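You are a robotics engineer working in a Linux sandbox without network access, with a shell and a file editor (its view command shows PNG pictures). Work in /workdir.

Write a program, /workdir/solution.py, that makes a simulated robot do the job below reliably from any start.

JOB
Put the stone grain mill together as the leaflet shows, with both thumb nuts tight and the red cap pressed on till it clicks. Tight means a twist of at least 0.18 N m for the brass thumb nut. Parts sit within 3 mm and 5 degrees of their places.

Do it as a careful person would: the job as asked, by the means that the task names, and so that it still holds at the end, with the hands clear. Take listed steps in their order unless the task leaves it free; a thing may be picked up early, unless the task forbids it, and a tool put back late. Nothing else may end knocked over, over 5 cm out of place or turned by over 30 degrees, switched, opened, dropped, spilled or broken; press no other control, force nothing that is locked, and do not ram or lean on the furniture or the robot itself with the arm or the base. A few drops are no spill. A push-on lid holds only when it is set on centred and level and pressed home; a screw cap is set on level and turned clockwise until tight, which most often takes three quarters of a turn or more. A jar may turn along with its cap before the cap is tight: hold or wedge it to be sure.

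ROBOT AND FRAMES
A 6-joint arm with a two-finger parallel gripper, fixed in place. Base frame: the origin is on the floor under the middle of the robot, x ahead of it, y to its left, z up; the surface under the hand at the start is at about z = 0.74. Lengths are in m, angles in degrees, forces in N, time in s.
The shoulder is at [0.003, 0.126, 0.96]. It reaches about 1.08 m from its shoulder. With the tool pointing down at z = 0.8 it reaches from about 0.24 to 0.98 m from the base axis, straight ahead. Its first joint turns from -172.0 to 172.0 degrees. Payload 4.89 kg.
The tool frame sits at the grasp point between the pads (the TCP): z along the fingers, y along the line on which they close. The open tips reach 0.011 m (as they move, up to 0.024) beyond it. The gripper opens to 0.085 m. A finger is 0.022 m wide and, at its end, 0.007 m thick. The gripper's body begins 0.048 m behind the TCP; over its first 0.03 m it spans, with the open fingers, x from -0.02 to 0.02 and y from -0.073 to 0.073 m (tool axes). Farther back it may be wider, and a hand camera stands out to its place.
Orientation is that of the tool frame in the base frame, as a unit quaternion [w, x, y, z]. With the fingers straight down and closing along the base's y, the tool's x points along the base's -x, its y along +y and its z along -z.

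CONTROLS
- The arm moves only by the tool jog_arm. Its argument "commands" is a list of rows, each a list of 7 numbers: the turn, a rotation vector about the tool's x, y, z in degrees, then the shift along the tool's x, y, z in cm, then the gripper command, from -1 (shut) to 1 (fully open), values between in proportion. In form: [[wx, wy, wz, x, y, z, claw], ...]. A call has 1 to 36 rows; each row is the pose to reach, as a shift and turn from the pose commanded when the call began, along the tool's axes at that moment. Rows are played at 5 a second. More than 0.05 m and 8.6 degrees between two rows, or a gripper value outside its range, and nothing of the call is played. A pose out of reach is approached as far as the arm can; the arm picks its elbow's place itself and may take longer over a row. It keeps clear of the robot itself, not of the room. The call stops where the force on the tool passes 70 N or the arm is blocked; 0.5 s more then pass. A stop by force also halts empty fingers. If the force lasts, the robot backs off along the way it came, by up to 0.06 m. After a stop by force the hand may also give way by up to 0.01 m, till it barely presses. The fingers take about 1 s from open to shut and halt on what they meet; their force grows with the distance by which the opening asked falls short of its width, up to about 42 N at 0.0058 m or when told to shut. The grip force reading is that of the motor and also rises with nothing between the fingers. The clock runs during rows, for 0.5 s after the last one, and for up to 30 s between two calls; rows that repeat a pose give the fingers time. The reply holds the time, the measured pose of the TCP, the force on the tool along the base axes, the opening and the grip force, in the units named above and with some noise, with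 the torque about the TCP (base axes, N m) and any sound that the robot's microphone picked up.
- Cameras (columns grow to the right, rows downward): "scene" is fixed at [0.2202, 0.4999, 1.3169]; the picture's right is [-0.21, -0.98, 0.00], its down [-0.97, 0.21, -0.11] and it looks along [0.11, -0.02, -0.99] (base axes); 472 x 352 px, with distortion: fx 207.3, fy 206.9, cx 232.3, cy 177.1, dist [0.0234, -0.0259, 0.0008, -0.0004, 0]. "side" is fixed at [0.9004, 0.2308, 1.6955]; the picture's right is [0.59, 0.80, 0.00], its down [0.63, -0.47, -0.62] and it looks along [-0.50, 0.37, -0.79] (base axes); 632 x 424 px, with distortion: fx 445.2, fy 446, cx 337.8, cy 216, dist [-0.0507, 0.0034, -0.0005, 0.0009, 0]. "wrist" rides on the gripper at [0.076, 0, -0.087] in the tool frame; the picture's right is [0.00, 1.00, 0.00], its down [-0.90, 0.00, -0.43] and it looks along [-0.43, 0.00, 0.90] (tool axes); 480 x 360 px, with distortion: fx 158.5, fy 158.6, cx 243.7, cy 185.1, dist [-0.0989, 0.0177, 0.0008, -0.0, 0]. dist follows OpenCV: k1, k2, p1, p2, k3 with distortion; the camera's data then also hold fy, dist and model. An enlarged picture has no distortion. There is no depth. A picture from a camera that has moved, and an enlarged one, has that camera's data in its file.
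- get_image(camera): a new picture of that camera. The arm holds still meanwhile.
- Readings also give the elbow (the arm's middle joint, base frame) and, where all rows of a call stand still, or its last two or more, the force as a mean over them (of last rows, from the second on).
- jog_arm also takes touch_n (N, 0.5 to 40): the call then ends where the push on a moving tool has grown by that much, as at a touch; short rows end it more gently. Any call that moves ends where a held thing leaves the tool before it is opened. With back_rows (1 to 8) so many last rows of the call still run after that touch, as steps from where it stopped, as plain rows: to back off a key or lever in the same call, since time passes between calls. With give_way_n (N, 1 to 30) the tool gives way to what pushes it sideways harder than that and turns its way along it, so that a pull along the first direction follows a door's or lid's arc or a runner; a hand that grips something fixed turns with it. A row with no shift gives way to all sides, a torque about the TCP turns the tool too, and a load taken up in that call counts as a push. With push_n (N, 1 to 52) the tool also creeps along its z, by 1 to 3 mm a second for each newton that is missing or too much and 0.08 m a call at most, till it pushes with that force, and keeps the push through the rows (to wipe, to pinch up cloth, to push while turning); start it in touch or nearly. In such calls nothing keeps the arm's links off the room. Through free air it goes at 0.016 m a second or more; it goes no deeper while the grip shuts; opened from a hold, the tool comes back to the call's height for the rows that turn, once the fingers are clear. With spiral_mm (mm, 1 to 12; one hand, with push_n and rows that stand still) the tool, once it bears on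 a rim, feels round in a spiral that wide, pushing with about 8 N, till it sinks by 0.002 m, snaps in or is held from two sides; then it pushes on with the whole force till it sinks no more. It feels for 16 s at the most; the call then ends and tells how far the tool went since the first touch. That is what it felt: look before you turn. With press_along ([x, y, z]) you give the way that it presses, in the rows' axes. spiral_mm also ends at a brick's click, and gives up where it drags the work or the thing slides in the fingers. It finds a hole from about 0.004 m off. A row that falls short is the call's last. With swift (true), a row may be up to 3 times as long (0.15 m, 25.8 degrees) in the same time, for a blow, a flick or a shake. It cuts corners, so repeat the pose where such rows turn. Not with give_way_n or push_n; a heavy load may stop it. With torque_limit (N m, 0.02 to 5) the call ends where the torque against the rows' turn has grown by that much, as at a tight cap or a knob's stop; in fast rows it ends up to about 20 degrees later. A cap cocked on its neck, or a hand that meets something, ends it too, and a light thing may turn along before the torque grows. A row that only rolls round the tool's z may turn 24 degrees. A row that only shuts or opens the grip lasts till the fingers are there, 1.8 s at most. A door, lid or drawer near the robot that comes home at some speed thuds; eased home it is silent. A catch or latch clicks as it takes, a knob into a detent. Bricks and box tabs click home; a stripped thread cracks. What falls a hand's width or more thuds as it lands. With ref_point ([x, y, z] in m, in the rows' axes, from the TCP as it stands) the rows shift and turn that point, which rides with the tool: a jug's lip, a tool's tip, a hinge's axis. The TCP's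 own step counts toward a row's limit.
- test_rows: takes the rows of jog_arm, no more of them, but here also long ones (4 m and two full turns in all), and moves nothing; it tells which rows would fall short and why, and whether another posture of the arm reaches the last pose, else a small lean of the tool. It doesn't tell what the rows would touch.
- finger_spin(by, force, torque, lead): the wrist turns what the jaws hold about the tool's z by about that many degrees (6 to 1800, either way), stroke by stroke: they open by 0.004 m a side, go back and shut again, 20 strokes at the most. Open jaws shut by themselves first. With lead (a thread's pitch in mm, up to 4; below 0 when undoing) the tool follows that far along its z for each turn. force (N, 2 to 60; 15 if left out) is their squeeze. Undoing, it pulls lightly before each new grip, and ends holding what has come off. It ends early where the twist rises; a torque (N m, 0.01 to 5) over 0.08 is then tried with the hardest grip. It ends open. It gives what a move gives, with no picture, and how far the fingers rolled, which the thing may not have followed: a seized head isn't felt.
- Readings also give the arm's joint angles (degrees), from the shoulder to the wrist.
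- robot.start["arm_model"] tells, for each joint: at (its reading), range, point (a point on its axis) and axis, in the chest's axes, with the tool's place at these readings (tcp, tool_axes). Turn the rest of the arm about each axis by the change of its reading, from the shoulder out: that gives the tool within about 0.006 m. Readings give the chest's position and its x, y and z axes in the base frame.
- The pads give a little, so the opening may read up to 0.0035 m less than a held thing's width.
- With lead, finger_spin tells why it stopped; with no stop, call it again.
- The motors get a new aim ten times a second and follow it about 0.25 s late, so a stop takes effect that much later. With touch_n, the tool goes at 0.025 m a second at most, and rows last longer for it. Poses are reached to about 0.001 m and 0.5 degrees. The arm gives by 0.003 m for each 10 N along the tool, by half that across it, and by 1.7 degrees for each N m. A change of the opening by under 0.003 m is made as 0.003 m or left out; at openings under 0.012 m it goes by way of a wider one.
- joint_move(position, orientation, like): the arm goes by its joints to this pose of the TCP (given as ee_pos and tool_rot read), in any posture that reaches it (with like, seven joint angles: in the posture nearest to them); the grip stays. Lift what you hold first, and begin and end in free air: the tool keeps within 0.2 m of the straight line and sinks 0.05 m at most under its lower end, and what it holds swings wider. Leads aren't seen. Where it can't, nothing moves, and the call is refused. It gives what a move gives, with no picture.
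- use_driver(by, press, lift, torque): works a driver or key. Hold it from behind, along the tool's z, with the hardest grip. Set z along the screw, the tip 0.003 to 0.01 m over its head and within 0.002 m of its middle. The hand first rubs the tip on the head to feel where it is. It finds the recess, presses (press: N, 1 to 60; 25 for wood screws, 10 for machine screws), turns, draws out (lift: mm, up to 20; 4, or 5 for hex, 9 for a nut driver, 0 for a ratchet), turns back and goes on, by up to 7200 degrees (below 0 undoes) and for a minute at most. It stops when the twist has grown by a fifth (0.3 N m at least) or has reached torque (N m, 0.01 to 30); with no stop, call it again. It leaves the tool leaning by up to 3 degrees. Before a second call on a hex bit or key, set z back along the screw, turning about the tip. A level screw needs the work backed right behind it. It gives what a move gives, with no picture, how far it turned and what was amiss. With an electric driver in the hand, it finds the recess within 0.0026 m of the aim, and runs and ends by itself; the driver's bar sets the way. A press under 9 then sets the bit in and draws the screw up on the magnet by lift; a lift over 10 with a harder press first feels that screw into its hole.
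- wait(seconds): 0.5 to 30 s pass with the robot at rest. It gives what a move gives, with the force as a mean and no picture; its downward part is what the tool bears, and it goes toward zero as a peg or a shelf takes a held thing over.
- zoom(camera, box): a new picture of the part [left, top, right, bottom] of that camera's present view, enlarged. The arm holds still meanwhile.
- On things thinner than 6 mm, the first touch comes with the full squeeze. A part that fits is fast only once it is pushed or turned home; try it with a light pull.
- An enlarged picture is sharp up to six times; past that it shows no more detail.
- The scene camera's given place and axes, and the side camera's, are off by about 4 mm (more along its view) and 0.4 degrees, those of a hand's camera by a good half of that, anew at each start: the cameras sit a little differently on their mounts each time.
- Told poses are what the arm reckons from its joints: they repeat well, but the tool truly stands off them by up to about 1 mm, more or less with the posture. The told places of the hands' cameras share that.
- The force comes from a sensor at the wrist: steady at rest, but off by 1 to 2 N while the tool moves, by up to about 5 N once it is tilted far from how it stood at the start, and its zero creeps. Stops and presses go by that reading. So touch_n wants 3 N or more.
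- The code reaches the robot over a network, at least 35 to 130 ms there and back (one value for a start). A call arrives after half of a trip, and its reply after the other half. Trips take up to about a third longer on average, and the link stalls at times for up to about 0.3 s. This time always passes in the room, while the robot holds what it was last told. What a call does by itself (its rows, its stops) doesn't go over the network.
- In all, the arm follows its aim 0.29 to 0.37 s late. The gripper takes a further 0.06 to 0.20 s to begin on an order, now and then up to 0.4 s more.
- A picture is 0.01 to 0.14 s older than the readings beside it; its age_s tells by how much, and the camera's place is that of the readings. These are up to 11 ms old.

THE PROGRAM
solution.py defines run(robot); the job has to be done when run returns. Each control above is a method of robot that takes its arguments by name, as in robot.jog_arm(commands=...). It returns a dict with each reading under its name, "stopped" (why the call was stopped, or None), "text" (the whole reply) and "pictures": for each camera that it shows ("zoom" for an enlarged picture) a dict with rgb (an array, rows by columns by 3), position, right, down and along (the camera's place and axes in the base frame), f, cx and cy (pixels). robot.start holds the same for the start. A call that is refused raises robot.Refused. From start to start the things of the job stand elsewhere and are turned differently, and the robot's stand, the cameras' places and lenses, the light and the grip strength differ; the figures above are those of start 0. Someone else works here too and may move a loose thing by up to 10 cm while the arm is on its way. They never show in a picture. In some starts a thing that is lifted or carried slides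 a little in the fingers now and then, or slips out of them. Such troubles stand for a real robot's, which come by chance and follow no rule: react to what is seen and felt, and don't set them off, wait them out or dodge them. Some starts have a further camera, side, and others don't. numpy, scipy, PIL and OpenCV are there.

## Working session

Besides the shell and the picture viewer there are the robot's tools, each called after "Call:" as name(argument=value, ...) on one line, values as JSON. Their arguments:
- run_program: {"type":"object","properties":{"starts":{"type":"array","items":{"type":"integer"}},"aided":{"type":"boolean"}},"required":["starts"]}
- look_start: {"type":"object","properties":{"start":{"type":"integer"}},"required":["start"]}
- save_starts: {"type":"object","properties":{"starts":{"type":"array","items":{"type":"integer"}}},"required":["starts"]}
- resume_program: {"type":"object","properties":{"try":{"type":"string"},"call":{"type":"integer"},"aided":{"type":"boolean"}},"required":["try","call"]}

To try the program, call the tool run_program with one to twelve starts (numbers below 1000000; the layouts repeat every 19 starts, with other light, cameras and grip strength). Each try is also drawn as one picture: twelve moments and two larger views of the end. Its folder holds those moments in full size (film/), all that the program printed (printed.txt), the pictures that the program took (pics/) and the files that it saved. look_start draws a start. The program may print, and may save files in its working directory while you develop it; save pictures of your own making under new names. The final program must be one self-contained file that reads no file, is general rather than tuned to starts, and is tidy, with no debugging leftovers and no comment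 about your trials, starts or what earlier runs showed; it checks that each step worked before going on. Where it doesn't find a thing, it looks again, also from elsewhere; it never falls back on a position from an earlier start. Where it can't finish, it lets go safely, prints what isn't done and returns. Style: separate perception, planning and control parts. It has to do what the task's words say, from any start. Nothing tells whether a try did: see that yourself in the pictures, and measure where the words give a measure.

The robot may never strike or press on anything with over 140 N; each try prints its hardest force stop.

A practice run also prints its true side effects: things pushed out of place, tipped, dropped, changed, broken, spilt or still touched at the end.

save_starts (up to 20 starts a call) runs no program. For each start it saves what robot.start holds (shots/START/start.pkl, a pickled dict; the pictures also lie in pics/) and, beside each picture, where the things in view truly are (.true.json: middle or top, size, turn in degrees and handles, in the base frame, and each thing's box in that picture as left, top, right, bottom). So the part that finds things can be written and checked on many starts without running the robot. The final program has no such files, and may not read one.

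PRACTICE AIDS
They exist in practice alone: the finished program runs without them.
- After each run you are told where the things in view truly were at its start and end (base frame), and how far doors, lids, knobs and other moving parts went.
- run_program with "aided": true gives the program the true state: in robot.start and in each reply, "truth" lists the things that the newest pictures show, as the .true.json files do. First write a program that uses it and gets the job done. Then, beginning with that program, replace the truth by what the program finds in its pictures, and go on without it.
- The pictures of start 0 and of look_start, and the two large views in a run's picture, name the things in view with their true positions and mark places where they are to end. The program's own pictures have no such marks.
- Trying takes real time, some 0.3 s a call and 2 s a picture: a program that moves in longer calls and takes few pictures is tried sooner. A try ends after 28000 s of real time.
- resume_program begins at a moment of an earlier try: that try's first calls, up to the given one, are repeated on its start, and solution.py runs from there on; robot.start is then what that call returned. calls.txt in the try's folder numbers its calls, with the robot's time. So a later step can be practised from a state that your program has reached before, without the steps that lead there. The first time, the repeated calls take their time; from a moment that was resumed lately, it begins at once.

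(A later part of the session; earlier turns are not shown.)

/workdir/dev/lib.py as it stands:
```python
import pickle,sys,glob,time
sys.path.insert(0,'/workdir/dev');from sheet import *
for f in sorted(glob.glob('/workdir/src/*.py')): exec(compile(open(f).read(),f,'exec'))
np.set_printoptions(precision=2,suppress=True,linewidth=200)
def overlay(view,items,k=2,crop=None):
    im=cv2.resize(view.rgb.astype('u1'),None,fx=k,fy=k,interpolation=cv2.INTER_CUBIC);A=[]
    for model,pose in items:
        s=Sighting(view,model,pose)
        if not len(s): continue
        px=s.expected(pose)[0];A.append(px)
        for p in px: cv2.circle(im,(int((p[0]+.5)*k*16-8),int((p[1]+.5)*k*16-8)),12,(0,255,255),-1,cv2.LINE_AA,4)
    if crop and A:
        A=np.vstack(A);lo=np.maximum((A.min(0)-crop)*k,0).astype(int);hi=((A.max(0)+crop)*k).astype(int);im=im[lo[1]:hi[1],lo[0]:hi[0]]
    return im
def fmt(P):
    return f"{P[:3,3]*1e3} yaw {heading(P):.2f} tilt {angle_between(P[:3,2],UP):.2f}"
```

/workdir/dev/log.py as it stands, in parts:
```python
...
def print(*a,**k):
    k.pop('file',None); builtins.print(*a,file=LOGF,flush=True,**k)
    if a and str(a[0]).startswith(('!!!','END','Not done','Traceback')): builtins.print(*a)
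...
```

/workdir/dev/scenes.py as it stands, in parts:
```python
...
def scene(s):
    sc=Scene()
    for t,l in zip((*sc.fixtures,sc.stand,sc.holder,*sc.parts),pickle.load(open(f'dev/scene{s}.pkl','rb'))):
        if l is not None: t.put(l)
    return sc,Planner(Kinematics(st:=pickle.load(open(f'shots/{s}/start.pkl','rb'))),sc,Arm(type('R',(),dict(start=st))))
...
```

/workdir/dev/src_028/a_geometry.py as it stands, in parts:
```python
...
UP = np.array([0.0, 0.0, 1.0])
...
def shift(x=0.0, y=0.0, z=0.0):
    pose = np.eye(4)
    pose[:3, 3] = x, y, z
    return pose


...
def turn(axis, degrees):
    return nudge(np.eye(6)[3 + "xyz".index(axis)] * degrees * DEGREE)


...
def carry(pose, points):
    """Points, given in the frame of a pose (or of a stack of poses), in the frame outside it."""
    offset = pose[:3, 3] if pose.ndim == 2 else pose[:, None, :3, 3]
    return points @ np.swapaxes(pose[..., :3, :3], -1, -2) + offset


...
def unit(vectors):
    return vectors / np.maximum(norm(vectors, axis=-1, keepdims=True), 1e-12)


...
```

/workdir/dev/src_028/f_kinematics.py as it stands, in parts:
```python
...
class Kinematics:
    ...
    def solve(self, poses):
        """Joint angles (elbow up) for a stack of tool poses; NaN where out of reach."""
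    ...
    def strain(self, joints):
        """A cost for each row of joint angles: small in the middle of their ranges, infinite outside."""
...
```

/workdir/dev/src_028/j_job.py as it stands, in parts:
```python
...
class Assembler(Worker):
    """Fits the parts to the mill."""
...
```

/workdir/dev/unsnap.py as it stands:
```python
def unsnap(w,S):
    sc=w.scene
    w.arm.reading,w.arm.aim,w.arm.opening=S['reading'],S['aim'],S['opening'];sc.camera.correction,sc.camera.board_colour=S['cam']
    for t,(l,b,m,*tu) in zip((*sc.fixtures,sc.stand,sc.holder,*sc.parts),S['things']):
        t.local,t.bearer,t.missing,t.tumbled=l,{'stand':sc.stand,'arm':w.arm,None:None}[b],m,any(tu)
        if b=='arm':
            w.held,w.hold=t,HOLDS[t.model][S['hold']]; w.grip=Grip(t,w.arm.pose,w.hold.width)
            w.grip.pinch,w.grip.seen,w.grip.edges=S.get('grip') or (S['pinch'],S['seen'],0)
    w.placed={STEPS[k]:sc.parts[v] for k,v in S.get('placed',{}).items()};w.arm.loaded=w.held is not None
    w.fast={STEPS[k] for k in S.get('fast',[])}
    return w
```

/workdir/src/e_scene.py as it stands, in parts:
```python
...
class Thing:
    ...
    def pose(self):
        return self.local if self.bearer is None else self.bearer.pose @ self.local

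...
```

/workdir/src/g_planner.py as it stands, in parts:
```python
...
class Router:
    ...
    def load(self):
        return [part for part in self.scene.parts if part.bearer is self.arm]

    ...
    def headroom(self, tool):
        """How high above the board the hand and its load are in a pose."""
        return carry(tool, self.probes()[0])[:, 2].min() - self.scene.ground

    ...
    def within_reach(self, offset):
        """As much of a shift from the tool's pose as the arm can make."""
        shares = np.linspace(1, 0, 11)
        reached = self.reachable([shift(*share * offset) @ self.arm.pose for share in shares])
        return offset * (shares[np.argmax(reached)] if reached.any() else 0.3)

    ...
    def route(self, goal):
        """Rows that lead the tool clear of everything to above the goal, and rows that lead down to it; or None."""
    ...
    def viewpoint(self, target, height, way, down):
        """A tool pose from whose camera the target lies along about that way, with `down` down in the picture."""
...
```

```bash
cd /workdir; cat dev/log.py dev/dbg.py dev/resume.py dev/x11.py
```

```text
# ---------------------------------------------------------------- dev logging
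import pickle, time, traceback, re
np.set_printoptions(precision=2, suppress=True, linewidth=200)
import builtins,sys
LOGF=open('log.txt','w')
def print(*a,**k):
    k.pop('file',None); builtins.print(*a,file=LOGF,flush=True,**k)
    if a and str(a[0]).startswith(('!!!','END','Not done','Traceback')): builtins.print(*a)
W=None; TRUTH={}; NPIC=[0]; OV=[]
TN={'beech mill stand':STAND,'bronze bush':BUSH,'flat-sided bed stone':BED,'steel spindle':SPINDLE,'white spacer ring':RING,'round runner stone':RUNNER,'beech casing':CASING,'copper hopper':HOPPER,'dark bridge bar':BRIDGE,'black crank':CRANK,'flour catcher':DRAWER,'black sleeve':SLEEVE,'brass thumb nut':NUT,'red spindle cap':CAP}
def fmt(P): return f"{P[:3,3]*1e3} yaw {heading(P):.1f} tilt {angle_between(P[:3,2],UP):.1f}"
def stepf(a,b): return step_between(a,b)*[1e3,1e3,1e3,57.3,57.3,57.3]
class Spy:
    def __init__(s,r): s.r=r; s.start=r.start; s.Refused=r.Refused; s.n=0
    def __getattr__(s,k):
        f=getattr(s.r,k)
        def g(**a):
            o=f(**a); s.n+=1
            if k=='zoom': NPIC[0]=s.n; TRUTH['last']=o.get('truth',[])
            extra={x:y for x,y in a.items() if x!='commands'}
            snd=re.findall(r'heard[^\n]*',o['text'])
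            if snd or k not in('zoom',) and (k!='jog_arm' or 'push_n' in a or o.get('stopped')):
                st=o.get('stopped'); st='touch' if st and 'as much as was asked' in st else st
                hp=(inv(W.scene.stand.pose)@shift(*o['ee_pos'])@shift(*W.arm.pose[:3,:3]@W.held.local[:3,3]))[:3,3]*1e3 if W.held and k!='zoom' else ''
                print(f"    #{s.n} {k[:6]} {list(extra.values())} {st} at{hp} F={np.array(o.get('mean force',o.get('ft_force')))} T={np.array(o.get('ft_torque'))} w={o.get('grip_width',0)*1e3:.1f} {snd or ''}")
                if k=='finger_spin': print('      tool z',(o['ee_pos'][2]-W.scene.ground)*1e3,[l for l in o['text'].split('\n') if 'roll' in l])
            if k=='jog_arm' and not o.get('stopped'):
                r=a['commands'][-1]; e=stepf(W.arm.aim@nudge(np.r_[np.array(r[3:6])/100,np.array(r[:3])*DEGREE]),shift(*o['ee_pos'])@nudge(np.r_[0,0,0,Rotation.from_quat(np.roll(o['tool_rot'],-1)).as_rotvec()]))
                if np.abs(e).max()>3 and 'push_n' not in a: print('  SHORT',s.n,len(a['commands']),e,o['text'].replace('\n',' | ')[:900])
            return o
        return g
_examine=examine
QUIET=[0];REV=[0]
def examine(model,pose,views,spreads,*a,**k):
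    f=_examine(model,pose,views,spreads,*a,**k)
    if QUIET[0]==1 and REV[0] and (f.shown>.4 and f.score<.6 or model is STAND): print(f"    review {model.name} e{f.edges:.2f} p{f.paint:.2f} s{f.shown:.2f}")
    if not QUIET[0]:
        print(f"    see {model.name} #{NPIC[0]} e{f.edges:.2f} p{f.paint:.2f} s{f.shown:.2f} d{stepf(pose@shift(*model.body.middle),f.pose@shift(*model.body.middle))}") if model not in Scene.LOOKALIKES or a[:1] else 0
        OV.append((NPIC[0],model.name,f.pose,pose,[v.n for v in views]))
    return f
_improve=improve
def improve(find,views,*a,**k):
    QUIET[0]+=1; f=_improve(find,views,*a,**k); QUIET[0]-=1
    if not QUIET[0] and f is not find:
        m=shift(*f.model.body.middle); print(f"    improved {f.model.name} e{f.edges:.2f} p{f.paint:.2f} s{f.shown:.2f} d{stepf(find.pose@m,f.pose@m)}"); OV.append((NPIC[0],f.model.name,f.pose,find.pose,[v.n for v in views]))
    return f
VIEWS={}
def wrap(cls,name,quiet=False,after=None,say=True):
    f=getattr(cls,name)
    def g(self,*a,**k):
        if say: print(f"{name} {[getattr(getattr(x,'model',None),'name','') for x in a if hasattr(x,'model')]} #{W.arm.robot.n} t={W.arm.reading['t']:.0f}")
        QUIET[0]+=quiet; REV[0]=name=='review'
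        try: r=f(self,*a,**k)
        finally: QUIET[0]-=quiet; REV[0]=0
        if after: after(self,r,*a)
        return r
    setattr(cls,name,g)
_rg=Worker.regroup
def rg(w): print('!!! SETBACK',w.setback,f'#{w.arm.robot.n}'); _rg(w)
Worker.regroup=rg
def a_look(w,v,*a):
    v.n=NPIC[0]; VIEWS[v.n]=(v.told,v.lens,cv2.imencode('.jpg',v.rgb.astype('u1'),[1,97])[1],w.arm.pose,w.arm.width)
def a_survey(w,r): print('  cam',stepf(SAME,w.scene.camera.correction),'stand',fmt(w.scene.stand.pose),'missing',[t.model.name for t in w.scene.missing])
def a_pick(w,r,t,s): print('  held',t.model.name,'hold',HOLDS[t.model].index(w.hold),'w %.1f'%(w.arm.width*1e3),'lean %.0f'%np.degrees(np.arcsin(w.arm.pose[2,0])),'F',w.arm.force)
def a_lower(w,r,st): print('  LOWER',w.held.model.name,'gap %.1f'%((w.held.pose-st.poses[0])[2,3]*1e3),'in stand',fmt(inv(w.scene.stand.pose)@w.held.pose),'F',w.arm.force)
def a_align(a,r,tool,p):
    if W.held: print('  trim err',(carry(a.pose,p)-carry(tool,p))*1e3,stepf(tool,a.pose)[3:])
def a_inspect(w,r,st):
    L=inv(w.scene.stand.pose)@r; m=min((stepf(st.place,p) for p in st.model.turned(L,2)),key=lambda s:norm(s[3:])); print('  INSPECT',st.model.name,m)
    T=TRUTH['last']; S=[t for t in T if 'stand' in t['name']]
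    for t in T if S else []:
        d=carry(inv(shift(*S[0]['centre'][:2],S[0]['foot_top_z'][0])@turn('z',S[0]['yaw'])),np.array(t['centre']))*1e3
        if TN.get(t['name']) is st.model and norm(np.array(t['centre'])-carry(r,st.model.body.middle))<.03: print('  TRUE',t['name'],d.round(1),'foot',round((t['foot_top_z'][0]-S[0]['foot_top_z'][0])*1e3),'yaw',t['yaw']-S[0]['yaw'],'tilt',t['tilt'],'| stand',S[0]['centre'],S[0]['yaw'])
def a_review(sc,r,*a):
    if not r: print('  review missing',[t.model.name for t in sc.missing])
_mh=Worker.measure_held
def mh(w):
    l=w.held.local; r=_mh(w); T=[t for t in TRUTH['last'] if TN.get(t['name']) is w.held.model and norm(t['centre']-w.held.middle)<.03]; P=w.grip.pinch
    print('    in hand','SLID'*r,'d',stepf(P,w.held.local@inv(l)@P),*[f"true-believed {(w.arm.pose@P)[:3,:3].T@(t['centre']-w.held.middle)*1e3} tilt {t['tilt']}/{angle_between(w.held.pose[:3,2],UP):.1f}" for t in T]); return r
Worker.measure_held=mh
wrap(Worker,'look',after=a_look,say=False); wrap(Worker,'survey',True,a_survey); _fm=Worker.find_missing
def fm(w):
    M=w.scene.missing
    if M:
        STATES[w.arm.robot.n]=snap(w); t0=time.process_time()
        print('find_missing',[t.model.name for t in M],f'#{w.arm.robot.n}'); QUIET[0]+=1; REV[0]=0
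        try: _fm(w)
        finally: QUIET[0]-=1
        for t in M:
            print('  ',t.model.name,'STILL MISSING' if t.missing else 'found '+fmt(shift(z=-w.scene.ground)@t.pose@shift(*t.model.body.middle)),'cpu %.0f'%(time.process_time()-t0),[(x['centre'],x['tilt']) for x in TRUTH['last'] if TN.get(x['name']) is t.model])
            if not t.missing: OV.append((NPIC[0],t.model.name,t.pose,t.pose,sorted(VIEWS)[-3:]))
Worker.find_missing=fm
wrap(Worker,'pick',after=a_pick); wrap(Worker,'set_down'); wrap(Worker,'put_away'); wrap(Worker,'abandon'); wrap(Assembler,'inspect',after=a_inspect); wrap(Assembler,'place'); wrap(Assembler,'spin_nut'); wrap(Assembler,'press_cap'); wrap(Assembler,'push_drawer'); wrap(Assembler,'shift_stand'); wrap(Scene,'review',True,a_review,False)
wrap(Worker,'lower',after=a_lower,say=False); wrap(Arm,'trim',after=a_align,say=False); wrap(Assembler,'do')
_init=Worker.__init__
def init(self,robot):
    global W
    W=self; _init(self,robot)
Worker.__init__=init
STATES={}
def snap(w):
    sc=w.scene; ths=(*sc.fixtures,sc.stand,sc.holder,*sc.parts)
    return dict(things=[(t.local,'stand' if t.bearer is sc.stand else 'arm' if t.bearer else None,t.missing,t.tumbled) for t in ths],reading={k:v for k,v in w.arm.reading.items() if k not in('pictures','truth')},aim=w.arm.aim,opening=w.arm.opening,
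        placed={STEPS.index(k):sc.parts.index(v) for k,v in w.placed.items()},fast=[STEPS.index(k) for k in w.fast],grip=(w.grip.pinch,w.grip.seen,w.grip.edges) if w.held else None,hold=HOLDS[w.held.model].index(w.hold) if w.held else None,cam=(sc.camera.correction,sc.camera.board_colour))
for nm in ('do','place','pick','inspect'):
    def mk(f):
        def g(self,*a,**k):
            STATES[self.arm.robot.n]=snap(self); return f(self,*a,**k)
        return g
    setattr(Assembler,nm,mk(getattr(Assembler,nm)))
_run=run
def run(robot):
    t0=time.time()
    try: _run(Spy(robot))
    except Exception: print(traceback.format_exc(limit=-3))
    print('END real %.0f s, cpu %.0f, sim %.0f s, calls %d'%(time.time()-t0,time.process_time(),W.arm.reading['t'],W.arm.robot.n))
    pickle.dump(dict(views=VIEWS,ov=OV,states={**STATES,'end':snap(W)},start=W.arm.robot.start,cam=(W.scene.camera.correction,W.scene.camera.board_colour)),open('dbg.pkl','wb'))
exec(open('/workdir/dev/lib.py').read())
MODELS={m.name:m for m in list(globals().values()) if isinstance(m,Model)}
def loadrun(r):
    D=pickle.load(open((glob.glob(f'/workdir/runs/{r}/dbg.pkl') or glob.glob(f'/workdir/runs/{r}*/dbg.pkl'))[0],'rb'));cam=Camera();cam.correction,cam.board_colour=D['cam'];V={}
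    for n,(told,lens,jpg,T,w) in D['views'].items():
        V[n]=View(dict(position=told[:3,3],right=told[:3,0],down=told[:3,1],along=told[:3,2],f=lens[0,0],fy=lens[1,1],cx=lens[0,2],cy=lens[1,2],rgb=cv2.imdecode(jpg,1)),cam,[(hand_body(w),T)]);V[n].tool=T
    return D,V
exec(open('/workdir/dev/unsnap.py').read())
def restore(D,n):
    class R: start=D['start']
    return unsnap(Assembler(R),D['states'][n])
def lean_of(tool): return np.degrees(np.arcsin(np.clip(tool[2,0],-1,1)))
if __name__=='__main__' and len(sys.argv)>2 and 'dbg' in sys.argv[0]:
    D,V=loadrun(sys.argv[1]);ns=[n for a in sys.argv[2:] for n in (range(int(a.split('-')[0]),int(a.split('-')[-1])+1)) if n in V]
    ims=[overlay(V[n],list({name:(MODELS[name],P) for _,name,P,P0,vs in D['ov'] if n in vs}.values())) for n in ns]
    c=3 if len(ns)<=9 else 4
    sheet(ims,'/workdir/m1.png',cols=min(c,len(ns)),size=(1800//c,1350//c),labels=ns)
#!/usr/bin/env python3
# usage: resume.py RUN N [experiment.py]  -> solution.py that carries on from the state logged at call N
import sys,pickle,base64,glob,subprocess
run,n=sys.argv[1],int(sys.argv[2])
D=pickle.load(open(glob.glob(f'/workdir/runs/{run}*/dbg.pkl')[0],'rb'))
print(sorted(k for k in D['states'] if k!='end') if n not in D['states'] else 'ok')
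import numpy as np
st={k:v for k,v in D['start'].items() if k not in('pictures','truth')}
w=dict(D['start']['pictures']['wrist']); shape=w.pop('rgb').shape
blob=base64.b64encode(pickle.dumps((st,w,shape,D['states'][n],n)))
open('/tmp/res.py','w').write(f'''
import base64
ST,WR,SHAPE,S0,N0=pickle.loads(base64.b64decode({blob!r}))
def todo(w): return STEPS[max([STEPS.index(k) for k in w.placed],default=0):] if not w.held else [k for k in STEPS if k not in w.placed]
def experiment(w):
    for st in todo(w): w.persist(w.do,st)
def _run(spy):
    now=spy.start; spy.start={{**ST,'pictures':{{'wrist':{{**WR,'rgb':np.zeros(SHAPE,'u1')}}}}}}; spy.n=N0
    if 'truth' in now: spy.start['truth']=now['truth']
    experiment(unsnap(Assembler(spy),S0))
''')
subprocess.run(['dev/build.sh','dev/log.py','dev/unsnap.py','/tmp/res.py',*sys.argv[3:]],cwd='/workdir')

# forced drops while carrying
RNG=[];PLAN={};LEFT=[None]
_g=Worker.grasp
def g_(w,thing,seat):
    _g(w,thing,seat)
    if not RNG:
        RNG.append(np.random.default_rng(int(w.arm.robot.start['pictures']['wrist']['rgb'].sum())))
        for i in RNG[0].choice(15,3,replace=False): PLAN[w.scene.parts[i]]=int(RNG[0].integers(3,30))
    LEFT[0]=PLAN.pop(thing,None)
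Worker.grasp=g_
_f=Arm.follow
def f_(a,poses,rest=2,**guard):
    if a.loaded and LEFT[0] is not None and len(poses):
        if len(poses)<LEFT[0]: LEFT[0]-=len(poses)
        else:
            k=LEFT[0]; LEFT[0]=None
            rows=[a._row(p) for p in poses[:k]]; a.opening=min(W.hold.width+12*MM,OPEN)
            rows+=[a._row(p) for p in (poses+poses[-1:]*3)[k:k+3]]
            a.loaded=False; a.reading=a._call('jog_arm',commands=rows); a.aim=a.pose
            print('!!! FORCED DROP',W.held.model.name,(inv(W.scene.stand.pose)@W.held.pose)[:3,3]*1e3)
            raise Dropped('forced')
    return _f(a,poses,rest,**guard)
Arm.follow=f_
```

```bash
cd /workdir; cat src/c_vision.py src/d_search.py
```

```text
# ======================================================================================
# Perception: fitting a shape's edges to pictures
# ======================================================================================

class Camera:
    """What all views share: the camera's true place relative to its told place, and the colour of the board."""

    SPREAD = np.array([3 * MM] * 3 + [0.3 * DEGREE] * 3)

    def __init__(self):
        self.correction = SAME
        self.board_colour = np.array([165.0, 140.0, 105.0])


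def tint(colours):
    """Brightness, redness and yellowness, as logarithms."""
    return (np.log(colours + 8) @ np.array([[1 / 3, 1, 0], [1 / 3, -1, 1], [1 / 3, 0, -1]])).astype(np.float32)


def camera_pose(picture):
    pose = shift(*picture["position"])
    pose[:3, :3] = Rotation.from_matrix(np.c_[picture["right"], picture["down"], picture["along"]]).as_matrix()
    return pose


class View:
    """One undistorted picture, the place it was taken from, and the (body, pose) pairs that the arm held before it."""

    def __init__(self, picture, camera, blockers=()):
        self.told, self.camera, self.blockers = camera_pose(picture), camera, list(blockers)
        self.lens = np.array([[picture["f"], 0, picture["cx"]],
                              [0, picture.get("fy", picture["f"]), picture["cy"]], [0, 0, 1]])
        self.rgb = picture["rgb"].astype(np.float32)

    @property
    def pose(self):
        return self.told @ self.camera.correction

    @property
    def eye(self):
        return self.pose[:3, 3]

    @cached_property
    def slopes(self):
        """The picture's structure tensor (xx, xy, yy), as contrast per pixel."""
        smooth = cv2.GaussianBlur(self.rgb, (0, 0), 0.9)
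        level = cv2.GaussianBlur(self.rgb.mean(axis=2), (0, 0), 2.5)[..., None] + 25
        dx, dy = (cv2.Sobel(smooth, cv2.CV_32F, *order, scale=1 / 8) / level for order in ((1, 0), (0, 1)))
        return np.dstack([(dx * dx).sum(axis=2), (dx * dy).sum(axis=2), (dy * dy).sum(axis=2)])

    @cached_property
    def _tints(self):
        return tint(cv2.GaussianBlur(self.rgb, (0, 0), 1.2))

    def tints(self, pixels=None):
        """The tints of the picture, or of some pixels in it, relative to the board's."""
        return (self._tints if pixels is None else self.sample(pixels, self._tints)) - tint(self.camera.board_colour)

    def pixels(self, points, pose=None):
        local = carry(inv(self.pose if pose is None else pose), points) @ self.lens.T
        return local[..., :2] / np.maximum(local[..., 2:], 1e-3)

    def scale(self, point):
        """Pixels to the metre at a point."""
        return self.lens[0, 0] / max(carry(inv(self.pose), point)[2], 0.02)

    def sample(self, pixels, image=None):
        flat = pixels.reshape(len(pixels), -1, 2).astype(np.float32)
        values = cv2.remap(self.rgb if image is None else image, flat, None, cv2.INTER_LINEAR,
                           borderMode=cv2.BORDER_REPLICATE)
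        return values.reshape(*pixels.shape[:-1], -1)

    def shows(self, points, blockers=()):
        """Which points are in the picture and not hidden."""
        pixels = self.pixels(points)
        shown = ((pixels >= 3) & (pixels < np.array(self.rgb.shape[1::-1]) - 4)).all(axis=-1)
        for body, pose in [*blockers, *self.blockers]:
            if shown.any():
                back = inv(pose)
                shown[shown] = ~body.hides(carry(back, points[shown]), carry(back, self.eye))
        return shown


def edge_likeness(tensor, normal):
    """From 0 to 1: how plainly a structure tensor shows an edge with the given normal."""
    x, y = normal[..., 0], normal[..., 1]
    across = tensor[..., 0] * x * x + 2 * tensor[..., 1] * x * y + tensor[..., 2] * y * y
    contrast = np.sqrt(np.maximum(across - 3 * (tensor[..., 0] + tensor[..., 2] - across), 0))
    return contrast / (contrast + 0.05)


class Sighting:
    """The edge points of a model that one view should show, and where it does show them."""

    def __init__(self, view, model, pose, others=()):
        points, tangents = model.edges_from(carry(inv(pose), view.eye))
        shown = view.shows(carry(pose, points), [(model.body, pose), *others])
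        self.view, self.points, self.tangents = view, points[shown], tangents[shown]
        self.found = self.normals = self.weights = None
        self.scale = view.scale(carry(pose, self.points.mean(axis=0) if shown.any() else model.body.middle))

    def __len__(self):
        return len(self.points)

    def expected(self, pose):
        pixels = self.view.pixels(carry(pose, self.points))
        along = unit(self.view.pixels(carry(pose, self.points + 0.1 * MM * self.tangents)) - pixels)
        return pixels, np.c_[-along[:, 1], along[:, 0]]

    def slide(self, pose, reach):
        """Match the outline as a whole, moved about the picture by up to `reach` metres."""
        pixels, normals = self.expected(pose)
        span = reach * self.scale
        moves = grid(*[spaced(-span, span, max(1.0, span / 24))] * 2)
        some = slice(None, None, len(self) // 250 + 1)
        tensors = self.view.sample(pixels[some, None] + moves, self.view.slopes)
        scores = edge_likeness(tensors, normals[some, None]).mean(axis=0)
        best = moves[np.argmax(scores * (1 - 0.15 * np.sum(moves ** 2, axis=1) / span ** 2))]
        self.found, self.normals, self.weights = pixels + best, normals, np.ones(len(self))

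    def seek(self, pose, span):
        """Match each point with the plainest edge within about `span` pixels across it."""
        pixels, normals = self.expected(pose)
        across = np.arange(-np.ceil(span) - 4, np.ceil(span) + 4.1, 0.5)
        width = np.clip(0.5 * MM * self.scale, 1, 3)
        along = np.linspace(-width, width, 5)[:, None, None] * np.c_[normals[:, 1], -normals[:, 0]]
        lines = pixels[:, None] + across[:, None] * normals[:, None]
        profiles = np.mean([self.view.sample(lines + offset[:, None]) for offset in along], axis=0)
        contrast = norm(gaussian_filter1d(profiles, 1.6, axis=1, order=1), axis=2) * 2
        contrast /= profiles.mean(axis=(1, 2))[:, None] + 25
        peaks = (contrast >= np.roll(contrast, 1, 1)) & (contrast > np.roll(contrast, -1, 1))
        peaks &= np.abs(across) < span + 1.5
        best = np.argmax(peaks * np.sqrt(contrast) * np.exp(-0.5 * (across / span) ** 2), axis=1)
        rows = np.arange(len(self))
        left, middle, right = (contrast[rows, np.clip(best + k, 0, len(across) - 1)] for k in (-1, 0, 1))
        offsets = across[best] + 0.25 * (right - left) / np.maximum(2 * middle - left - right, 1e-9)
        self.weights = peaks[rows, best] * middle ** 2 / (middle ** 2 + 0.04 ** 2)
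        self.found, self.normals = pixels + np.where(self.weights > 0, offsets, 0)[:, None] * normals, normals

    def misses(self, pose, seen_from=None):
        return np.sum((self.view.pixels(carry(pose, self.points), seen_from) - self.found) * self.normals, axis=1)

    def apart(self, first, second):
        """How far apart, in metres, the outlines of two poses lie in the picture."""
        pixels, normals = self.expected(first)
        return np.sqrt(np.mean(np.sum((self.expected(second)[0] - pixels) * normals, axis=1) ** 2)) / self.scale

    def common_errors(self):
        """How the misses change with errors that the whole outline shares: two small shifts and a swelling."""
        offsets = self.found - self.found.mean(axis=0)
        swelling = np.sum(offsets * self.normals, axis=1) / norm(offsets, axis=1).mean()
        return np.vstack([0.08 * self.normals.T, 0.15 * swelling]) * MM * self.scale

    def support(self, pose):
        """For each point, from 0 to 1: how well the picture bears it out."""
        pixels, normals = self.expected(pose)
        across = np.array([-1, -0.5, 0, 0.5, 1])[:, None] * max(0.7, 0.3 * MM * self.scale)
        tensors = self.view.sample(pixels[:, None] + across * normals[:, None], self.view.slopes)
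        return edge_likeness(tensors, normals[:, None]).max(axis=1)


def leeway(x, y, z, roll, pitch, yaw):
    """How far a pose may be off: three shifts in mm and three turns in degrees."""
    return np.array([x * MM, y * MM, z * MM, roll * DEGREE, pitch * DEGREE, yaw * DEGREE]) + 1e-7


def adjust(sightings, pose, belief, spread, pivot, tolerance, camera):
    """Weighted least squares for a pose, and for the camera's correction if a camera is given."""
    probes = [nudge(step) for step in np.eye(6) * 1e-5]
    spread = np.r_[spread, camera.SPREAD] if camera else spread
    for _ in range(3):
        frame = pose @ pivot
        strayed = step_between(belief @ pivot, frame)
        if camera:
            strayed = np.r_[strayed, step_between(SAME, camera.correction)]
        matrix, vector = np.diag(spread ** -2.0), -strayed / spread ** 2
        for sighting in sightings:
            misses = sighting.misses(pose)
            moved = [sighting.misses(frame @ probe @ inv(pivot)) for probe in probes]
            if camera:
                moved += [sighting.misses(pose, sighting.view.pose @ probe) for probe in probes]
            slopes, common = (np.array(moved) - misses) / 1e-5, sighting.common_errors()
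            weights = sighting.weights / (1 + (misses / tolerance) ** 2) ** 2 * min(1, 60 / len(sighting)) / 0.5 ** 2
            shared = np.linalg.solve((common * weights) @ common.T + np.eye(3), common * weights)
            gains = slopes * weights - (slopes * weights) @ common.T @ shared
            matrix += gains @ slopes.T
            vector -= gains @ misses
        step = np.linalg.solve(matrix, vector)
        pose = frame @ nudge(step[:6]) @ inv(pivot)
        if camera:
            camera.correction = camera.correction @ nudge(step[6:])
    return pose


def fit(model, pose, views, spread, reach=0.0, pivot=SAME, others=(), camera=None):
    """The pose near the given one that best explains the views, and its support from 0 to 1.

    The pose strays from the given one by about `spread`, in the frame `pivot` of the model.
    The outline is first sought within `reach` metres. `others` are (body, pose) pairs that may hide it.
    The support is NaN where the views show too little of the model.
    """
    belief = pose

    def sight():
        return [seen for seen in (Sighting(view, model, pose, others) for view in views) if len(seen) >= 12]

    if reach:
        sightings = sight()
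        for sighting in sightings:
            sighting.slide(pose, reach)
        pose = adjust(sightings, pose, belief, spread, pivot, 50.0, camera)
    sightings = sight()
    if not sightings:
        return pose, np.nan
    for span in (4.0, 3.0, 2.0, 1.5, 1.5):
        for sighting in sightings:
            sighting.seek(pose, span)
        pose = adjust(sightings, pose, belief, spread, pivot, span, camera)
    return pose, float(np.concatenate([sighting.support(pose) for sighting in sightings]).mean())


# ======================================================================================
# Perception: searching pictures for shapes that rest on level ground
# ======================================================================================

# Middle and spread of brightness, redness and yellowness, as in View.tints.
PAINTS = {
    "beech": ((-0.2, 0.12, 0.15), (0.25, 0.055, 0.08)),
    "black": ((-0.88, -0.06, -0.17), (0.25, 0.06, 0.08)),
    "board": ((0.0, 0.0, 0.0), (0.25, 0.05, 0.06)),
    "brass": ((-0.4, 0.12, 0.49), (0.35, 0.09, 0.13)),
    "bronze": ((-0.5, 0.2, 0.31), (0.35, 0.07, 0.11)),
    "copper": ((-0.85, 0.46, 0.1), (0.3, 0.16, 0.1)),
    "mirror": ((-0.3, 0.05, 0.0), (0.4, 0.1, 0.13)),
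    "paper": ((0.05, -0.09, -0.17), (0.25, 0.05, 0.04)),
    "red": ((-0.55, 0.69, -0.08), (0.25, 0.16, 0.07)),
    "steel": ((0.0, -0.1, -0.19), (0.35, 0.06, 0.07)),
    "stone": ((-0.03, -0.09, -0.17), (0.25, 0.04, 0.045)),
    "walnut": ((-0.75, 0.19, 0.02), (0.2, 0.07, 0.08)),
    "white": ((0.28, -0.11, -0.17), (0.14, 0.04, 0.04)),
}


def paint_likeness(tints, paint):
    middle, spread = np.array(PAINTS[paint], np.float32)
    return 1 / (1 + (np.sum(((tints - middle) / spread) ** 2, axis=-1) / 6) ** 2)


def paint_support(model, pose, views, others=()):
    """From 0 to 1: how well the views show the model's paints where the pose puts them."""
    likeness = [np.zeros(1)]
    for paint, points in model.dabs:
        points = carry(pose, points)
        for view in views:
            shown = points[view.shows(points, [(model.body, pose), *others])]
            if len(shown):
                likeness.append(paint_likeness(view.tints(view.pixels(shown)), paint))
    return np.concatenate(likeness).mean()


@lru_cache(maxsize=None)
def outline_from_above(model, rest):
    """Points and directions of the edges that show from above when a model lies in one of its rests."""
    pose = model.rests[rest]
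    points, tangents = model.edges_from(carry(inv(pose), 10 * UP))
    eyes = carry(inv(pose), np.array([[1, 0, 3], [0, 1, 3], [-1, 0, 3], [0, -1, 3]]))
    tangents = tangents @ pose[:3, :3].T
    shown = (np.sum([model.body.hides(points, eye) for eye in eyes], axis=0) <= 1) & (np.abs(tangents[:, 2]) < 0.9)
    some = np.flatnonzero(shown)[::shown.sum() // 100 + 1]
    return carry(pose, points[some]), np.arctan2(tangents[some, 1], tangents[some, 0])


@lru_cache(maxsize=None)
def paints_from_above(model, rest):
    """(paint, point) pairs on the faces that show from above when a model lies in one of its rests."""
    pose, dabs = model.rests[rest], []
    up = pose[2, :3]
    for solid in model.body.solids:
        if solid.paint in PAINTS:
            points = solid.skin(max(1.5 * MM, model.body.radius / 30))
            points = points[~model.body.hides(points, 10 * up) & (solid.distance(points + MM * up) > 0.5 * MM)]
            for aside in np.vstack([pose[:2, :3], -pose[:2, :3]]) * 1.2 * MM:
                points = points[solid.crosses(points + aside + 0.01 * up, points + aside - 0.01 * up, 0)]
            some = np.random.default_rng(0).permutation(carry(pose, points))[:20]
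            dabs += [(solid.paint, point) for point in some]
    return dabs


class Evidence:
    """Maps, over one view, of edges that run in given level directions and of paints."""

    DIRECTIONS = 8

    def __init__(self, view, blur):
        self.view, self.maps, self.blur = view, {}, blur
        rows, columns = view.rgb.shape[:2]
        self.pixels = grid(np.arange(columns), np.arange(rows)).reshape(rows, columns, 2).astype(np.float32)
        coarse = self.pixels[3::6, 3::6]
        rays = np.dstack([coarse, np.ones(coarse.shape[:2])]).reshape(-1, 3) @ inv(view.lens).T
        clear = view.shows(carry(view.pose, 0.25 * rays)).reshape(coarse.shape[:2]).astype(np.float32)
        self.maps["seen"] = cv2.resize(cv2.erode(clear, np.ones((3, 3))), (columns, rows))
        self.tints = view.tints()

    def __getitem__(self, key):
        if key not in self.maps:
            likeness = paint_likeness(self.tints, key) if key in PAINTS else self._edges(key)
            self.maps[key] = likeness.astype(np.float32) * self.maps["seen"]
        return self.maps[key]

    def _edges(self, direction):
        angle = direction * np.pi / self.DIRECTIONS
        vanishing = self.view.lens @ self.view.pose[:3, :3].T @ [np.cos(angle), np.sin(angle), 0]
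        along = unit(vanishing[:2] - self.pixels * vanishing[2])
        likeness = edge_likeness(self.view.slopes, along[..., ::-1] * [-1, 1])
        return cv2.dilate(likeness.astype(np.float32), np.ones((self.blur, self.blur)))


class Mosaic:
    """The evidence of several views, laid over each other on level grids above a patch of ground."""

    def __init__(self, views, low, high, ground, cell=2 * MM):
        self.low, self.ground, self.cell, self.layers = np.array(low), ground, cell, {}
        self.size = np.ceil((np.array(high) - low) / cell).astype(int)
        blurs = [cell * view.lens[0, 0] / (view.eye[2] - ground) for view in views]
        self.evidence = [Evidence(view, 2 * max(1, round(blur / 2)) + 1) for view, blur in zip(views, blurs)]

    def _total(self, key, level):
        corner = shift(*self.low, self.ground + 2 * self.cell * level)
        total = np.zeros(self.size[::-1], np.float32)
        for evidence in self.evidence:
            onto = evidence.view.lens @ (inv(evidence.view.pose) @ corner)[:3, [0, 1, 3]] * [self.cell, self.cell, 1]
            total += cv2.warpPerspective(evidence[key], onto, tuple(self.size), flags=cv2.WARP_INVERSE_MAP | 1)
        return total

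    def _layer(self, key, height):
        level = round(height / (2 * self.cell))
        if ("seen", level) not in self.layers:
            self.layers["seen", level] = self._total("seen", level) + 0.3
        if (key, level) not in self.layers:
            self.layers[key, level] = (self._total(key, level) + 0.05) / self.layers["seen", level]
        return self.layers[key, level]

    def _mean(self, keys, points):
        """For each cell, the mean evidence at the points as they lie around it."""
        total = np.zeros(self.size[::-1], np.float32)
        for key, point in zip(keys, points):
            x, y = np.clip(np.round(point[:2] / self.cell).astype(int), 1 - self.size, self.size - 1)
            total[max(-y, 0):self.size[1] - max(y, 0), max(-x, 0):self.size[0] - max(x, 0)] += \
                self._layer(key, point[2])[max(y, 0):self.size[1] + min(y, 0), max(x, 0):self.size[0] + min(x, 0)]
        return total / len(points) if len(points) else total + 1

    def likely_poses(self, model, rest, count, yaws=None, lift=0.0):
        """The poses in which a model in one of its rests, `lift` above the ground, agrees best with the evidence."""
        points, angles = outline_from_above(model, rest)
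        dabs = paints_from_above(model, rest)
        middle = points.mean(axis=0) * [1, 1, 0]
        period = model.period if np.allclose(np.abs(model.rests[rest][2, 2]), 1) else 360
        gap = min(1.8 * self.cell / norm((points - middle)[:, :2], axis=1).max() / DEGREE, 10)
        peaks = []
        for yaw in spaced(*(yaws or (0, period)), gap):
            pose = turn("z", yaw) @ shift(*lift * UP - middle)
            directions = np.round((angles / np.pi + yaw / 180) * Evidence.DIRECTIONS).astype(int) % Evidence.DIRECTIONS
            scores = self._mean(directions, carry(pose, points))
            scores *= self._mean([paint for paint, _ in dabs], [carry(pose, point) for _, point in dabs]) + 0.1
            for _ in range(count):
                _, score, _, cell = cv2.minMaxLoc(scores)
                cv2.circle(scores, cell, 5, 0, -1)
                peaks.append((score, shift(*self.low + self.cell * np.array(cell), self.ground) @ pose))
        poses = []
        for _, pose in sorted(peaks, key=lambda peak: -peak[0]):
            placed = carry(pose, points)
            twins = [other @ turn("z", angle) for other in poses for angle in range(0, 360, period or 360)]
            if all(norm(placed - carry(twin, points), axis=1).mean() > 6 * self.cell for twin in twins):
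                poses.append(pose)
                if len(poses) == count:
                    break
        return [pose @ model.rests[rest] for pose in poses]
```

```bash
cd /workdir; cat src/0_head.py src/f_kinematics.py; head -20 runs/031_start121/log.txt | cut -c1-200
```

```text
"""Puts the stone grain mill together, step by step as its leaflet shows."""
from collections import namedtuple
from functools import cached_property, lru_cache

import cv2
import numpy as np
from numpy.linalg import inv, norm
from scipy.ndimage import gaussian_filter1d
from scipy.spatial.transform import Rotation

# ======================================================================================
# Planning: the arm's joints and what the arm has to keep clear of
# ======================================================================================

class Kinematics:
    """The arm's joints: the base turn, three parallel joints, and the two joints of the wrist."""

    COMFORT = np.array([[-100, 118], [-50, 100], [14, 152], [45, 225], [25, 155], [-168, 168]])
    # The robot's mast stands behind the arm: base turns, and how far the upper arm may lean back at them.
    MAST = (20, 26, 70, 100, 118), (-50, -13, -12, -3, 5)

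    def __init__(self, start):
        model = start["arm_model"]
        used = [0, 1, 3, 4, 5, 6]
        points, axes = np.array(model["point"])[used], np.array(model["axis"])[used]
        self.root = points[0] + np.array(start["chest position"])
        self.upper, self.fore = norm(np.cross(np.diff(points[1:4], axis=0), axes[1]), axis=1)
        self.wrist = abs((points[5] - points[4]) @ axes[4])
        self.aside = (points[4] - points[0]) @ axes[1]
        self.tool = (np.array(model["tcp"]) - points[4]) @ axes[5]

    @staticmethod
    def _axes(base):
        zero = np.zeros_like(base)
        return np.stack([np.cos(base), np.sin(base), zero], -1), np.stack([-np.sin(base), np.cos(base), zero], -1)

    def chain(self, joints):
        """Tool poses, and points along the forearm and wrist, for rows of joint angles."""
        base, lift, elbow, pitch, swing, roll = np.transpose(joints) * DEGREE
        out, side = self._axes(base)

        def leaning(angle):
            return np.sin(angle)[:, None] * out + np.cos(angle)[:, None] * UP

        links = [self.root + self.upper * leaning(lift) + share * self.fore * leaning(lift + elbow)
                 for share in np.linspace(0, 1, 7)]
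        links += [links[-1] + share * self.aside * side for share in (0.5, 1, 1.2)]
        link = leaning(lift + elbow - pitch + np.pi / 2)
        links += [links[-2] + share * self.wrist * link for share in (0.5, 1)]
        z = np.cos(swing)[:, None] * side + np.sin(swing)[:, None] * leaning(lift + elbow - pitch + np.pi)
        x = -np.cos(roll)[:, None] * link - np.sin(roll)[:, None] * np.cross(z, link)
        poses = np.tile(SAME, (len(base), 1, 1))
        poses[:, :3] = np.stack([x, np.cross(z, x), z, links[-1] + self.tool * z], -1)
        return poses, np.stack(links, 1)

    def solve(self, poses):
        """Joint angles (elbow up) for a stack of tool poses; NaN where out of reach."""
        poses = np.asarray(poses)
        x, z = poses[:, :3, 0], poses[:, :3, 2]
        centre = poses[:, :3, 3] - self.tool * z - self.root
        with np.errstate(invalid="ignore"):
            base = np.arctan2(centre[:, 1], centre[:, 0]) - np.arcsin(self.aside / norm(centre[:, :2], axis=1))
            out, side = self._axes(base)
            swing = np.arccos(np.sum(z * side, axis=1))
            slope = np.pi / 2 - np.arctan2(np.sum(z * out, axis=1), -z[:, 2])
            link = np.sin(slope)[:, None] * out + np.cos(slope)[:, None] * UP
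            centre = centre - self.wrist * link
            ahead, above = np.sum(centre * out, axis=1), centre[:, 2]
            squares = ahead ** 2 + above ** 2 - self.upper ** 2 - self.fore ** 2
            elbow = np.arccos(squares / (2 * self.upper * self.fore))
        lift = np.arctan2(ahead, above) - np.arctan2(self.fore * np.sin(elbow), self.upper + self.fore * np.cos(elbow))
        roll = np.arctan2(-np.sum(x * np.cross(z, link), axis=1), -np.sum(x * link, axis=1))
        return np.stack([base, lift, elbow, lift + elbow + np.pi / 2 - slope, swing, roll], -1) / DEGREE

    def strain(self, joints):
        """A cost for each row of joint angles: small in the middle of their ranges, infinite outside."""
        base, lift, elbow, pitch = joints.T[:4]
        tucked = 152 - 0.7 * (lift + elbow - pitch - 30) - elbow
        slack = np.c_[np.minimum(joints - self.COMFORT[:, 0], self.COMFORT[:, 1] - joints),
                      2 * (lift - np.interp(base, *self.MAST)), 2 * tucked]
        cost = 0.5 * np.sum(np.maximum(1 - slack / 20, 0) ** 2, axis=1)
        return np.where((slack >= 0).all(axis=1), cost, np.inf)

    def sweep(self, first, last):
        """Tool poses, close enough to be rows of a move, as the joints turn evenly from one pose to another,
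        but for the upper arm leaning forward where it passes the mast."""
        ends = self.solve([first, last])
        count = int(np.abs(ends[1] - ends[0]).max() / 7) + 1
        while True:
            joints = np.linspace(*ends, count + 1)
            lean = np.maximum(np.interp(joints[:, 0], *self.MAST) + 0.5 - joints[:, 1], 0)
            joints[:, [1, 3]] += np.maximum(lean - np.linspace(lean[0], lean[-1], count + 1), 0)[:, None]
            poses = self.chain(joints)[0]
            steps = np.array([step_between(*pair) for pair in zip(poses, poses[1:])])
            excess = max(norm(steps[:, :3], axis=1).max() / 0.025, norm(steps[:, 3:], axis=1).max() / (7.5 * DEGREE))
            if excess <= 1:
                return list(poses[1:])
            count = int(count * excess) + 1


AMPLE, LINK_RADIUS = 10 * MM, 65 * MM


def gaps_to(things, points, margins):
    """For each set of points and each thing: how far the points stay beyond their margins, up to AMPLE."""
    gaps = np.full((len(points), len(things)), AMPLE)
    matters = np.max(margins) + AMPLE
    spread = components(SAME, points)
    low, high = spread.min(axis=2).T - matters, spread.max(axis=2).T + matters
    for index, (body, pose) in enumerate(solids_of(things)):
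        middle, half = carry(pose, body.middle), np.abs(pose[:3, :3]) @ (body.high - body.middle)
        near = ((low < middle + half) & (high > middle - half)).all(axis=1)
        if near.any():
            gaps[near, index] = np.minimum((body.distance(points[near], matters, pose) - margins).min(axis=1), AMPLE)
    return gaps


@lru_cache(maxsize=100)
def hand_probes(opening):
    """Points on the hand, denser towards the fingertips, and the margin that each has to keep."""
    body = hand_body(opening)
    fine, coarse = body.skin(4 * MM), body.skin(11 * MM)
    points = np.vstack([fine[fine[:, 2] > 0], coarse[coarse[:, 2] <= 0]])
    return points, 0.5 * MM + 0.03 * (body.high[2] - points[:, 2] - 10 * MM).clip(0)
survey [] #0 t=0
!!! SETBACK no place is found to look from #1
survey [] #2 t=3
!!! SETBACK no place is found to look from #3
survey [] #4 t=6
  cam [-0.28  1.86 -3.14 -0.09  0.13 -0.08] stand [282.55 582.91 752.79] yaw -171.6 tilt 0.1 missing []
do ['flour catcher'] #34 t=69
shift_stand [] #34 t=69
    see stand #40 e0.71 p0.57 s0.37 d[-0.51 -0.53  0.68  0.02 -0.02  0.22]
pick ['flour catcher'] #40 t=107
    see flour catcher #45 e0.64 p0.64 s0.85 d[-0.19 -0.11 -0.4   0.01 -0.23  0.1 ]
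    see flour catcher #54 e0.52 p0.40 s0.59 d[-0.18  0.82 -0.48 -1.16  0.2   0.05]
    in hand  d [-0.7   0.16 -0.06 -0.06  0.88 -0.02] true-believed [0.29 0.1  0.81] tilt 0/1.2
  held flour catcher hold 0 w 68.0 lean 0 F [-0.37 -0.15 -1.01]
place ['flour catcher'] #55 t=139
    review stand enan p0.55 s0.01
    see flour catcher #59 e0.51 p0.25 s0.59 d[ 0.06  0.86 -0.55  2.24 -0.33 -0.23]
    see flour catcher #59 e0.49 p0.23 s0.59 d[ 0.17 -0.48  0.53  1.77  0.12 -0.04]
    in hand  d [ 0.64 -0.19  0.14 -0.18 -1.21 -0.01] true-believed [-0.05 -0.85  1.31] tilt 1/1.1
  trim err [-0.21  0.68 -0.34] [-0.28 -0.18  0.18]
```

```bash
cd /workdir; cat > /tmp/t1.py <<'EOF'
exec(open('/workdir/dev/dbg.py').read().split("if __name__")[0])
D=pickle.load(open('/workdir/runs/031_start121/dbg.pkl','rb'))
class R: start=D['start']
w=Assembler(R)
print(w.arm.pose.round(3), w.kinematics.root, w.kinematics.solve([w.arm.pose]), D['start']['joint angles'])
print(w.router.headroom(w.arm.pose), w.scene.ground)
print(w.kinematics.strain(w.kinematics.solve([w.arm.pose])))
base=w.kinematics.root*[1,1,0]
def setpose(P):
    w.arm.reading=dict(w.arm.reading); w.arm.reading['ee_pos']=P[:3,3]; w.arm.reading['tool_rot']=np.roll(Rotation.from_matrix(P[:3,:3]).as_quat(),1)
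for k in range(3):
    off=w.router.within_reach(max(0.34-w.router.headroom(w.arm.pose),0.05)*UP); print('off',off)
    outwards=unit((w.arm.pose[:3,3]-base)*[1,1,0])
    setpose(shift(*off)@w.arm.pose)
    print(w.kinematics.solve([w.arm.pose]),w.kinematics.strain(w.kinematics.solve([w.arm.pose])))
    for yaw in (35,0,-35):
        way=carry(turn('z',yaw),outwards)
        p=w.router.viewpoint(base+0.62*way+w.scene.ground*UP,0.55,-UP,way)
        print(yaw,None if p is None else (w.kinematics.solve([p]).round(),bool(w.router.route(p))))
EOF
python3 /tmp/t1.py; head -12 runs/031_start121/calls.txt | cut -c1-250; grep -c "no place is found to look from" runs/0*/log.txt | grep -v ":0"
```

```text
[[-1.    0.   -0.    0.3 ]
 [ 0.    1.   -0.    0.32]
 [-0.   -0.   -1.    1.07]
 [ 0.    0.    0.    1.  ]] [0.06 0.   0.96] [[ 32.79 -15.44 113.54  98.04  90.1   32.9 ]] [32.8, -15.5, 0.0, 113.6, 98.1, 90.1, 32.9]
0.31001844332482664 0.751
[inf]
off [0.   0.   0.01]
[[ 32.79 -15.7  111.52  95.75  90.1   32.9 ]] [inf]
35 (array([[ 77.,  35.,  32.,  58.,  92., -11.]]), True)
0 (array([[ 42.,  35.,  32.,  58.,  92., -11.]]), True)
-35 (array([[  7.,  35.,  32.,  58.,  92., -11.]]), True)
off [0.   0.   0.01]
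[[ 32.79 -15.88 109.44  93.5   90.1   32.9 ]] [inf]
35 (array([[ 77.,  35.,  32.,  58.,  92., -11.]]), False)
0 (array([[ 42.,  35.,  32.,  58.,  92., -11.]]), False)
-35 (array([[  7.,  35.,  32.,  58.,  92., -11.]]), False)
off [0.   0.   0.01]
[[ 32.79 -15.97 107.31  91.28  90.1   32.9 ]] [inf]
35 (array([[ 77.,  35.,  32.,  58.,  92., -11.]]), False)
0 (array([[ 42.,  35.,  32.,  58.,  92., -11.]]), False)
-35 (array([[  7.,  35.,  32.,  58.,  92., -11.]]), False)
1 1.3 s jog_arm
2 3.0 s jog_arm
3 4.5 s jog_arm
4 6.1 s jog_arm
5 7.4 s jog_arm
6 11.6 s jog_arm
7 11.6 s zoom
8 16.2 s jog_arm
9 16.2 s zoom
10 24.9 s jog_arm
11 26.4 s jog_arm
12 26.4 s zoom
runs/031_start121/log.txt:2
```

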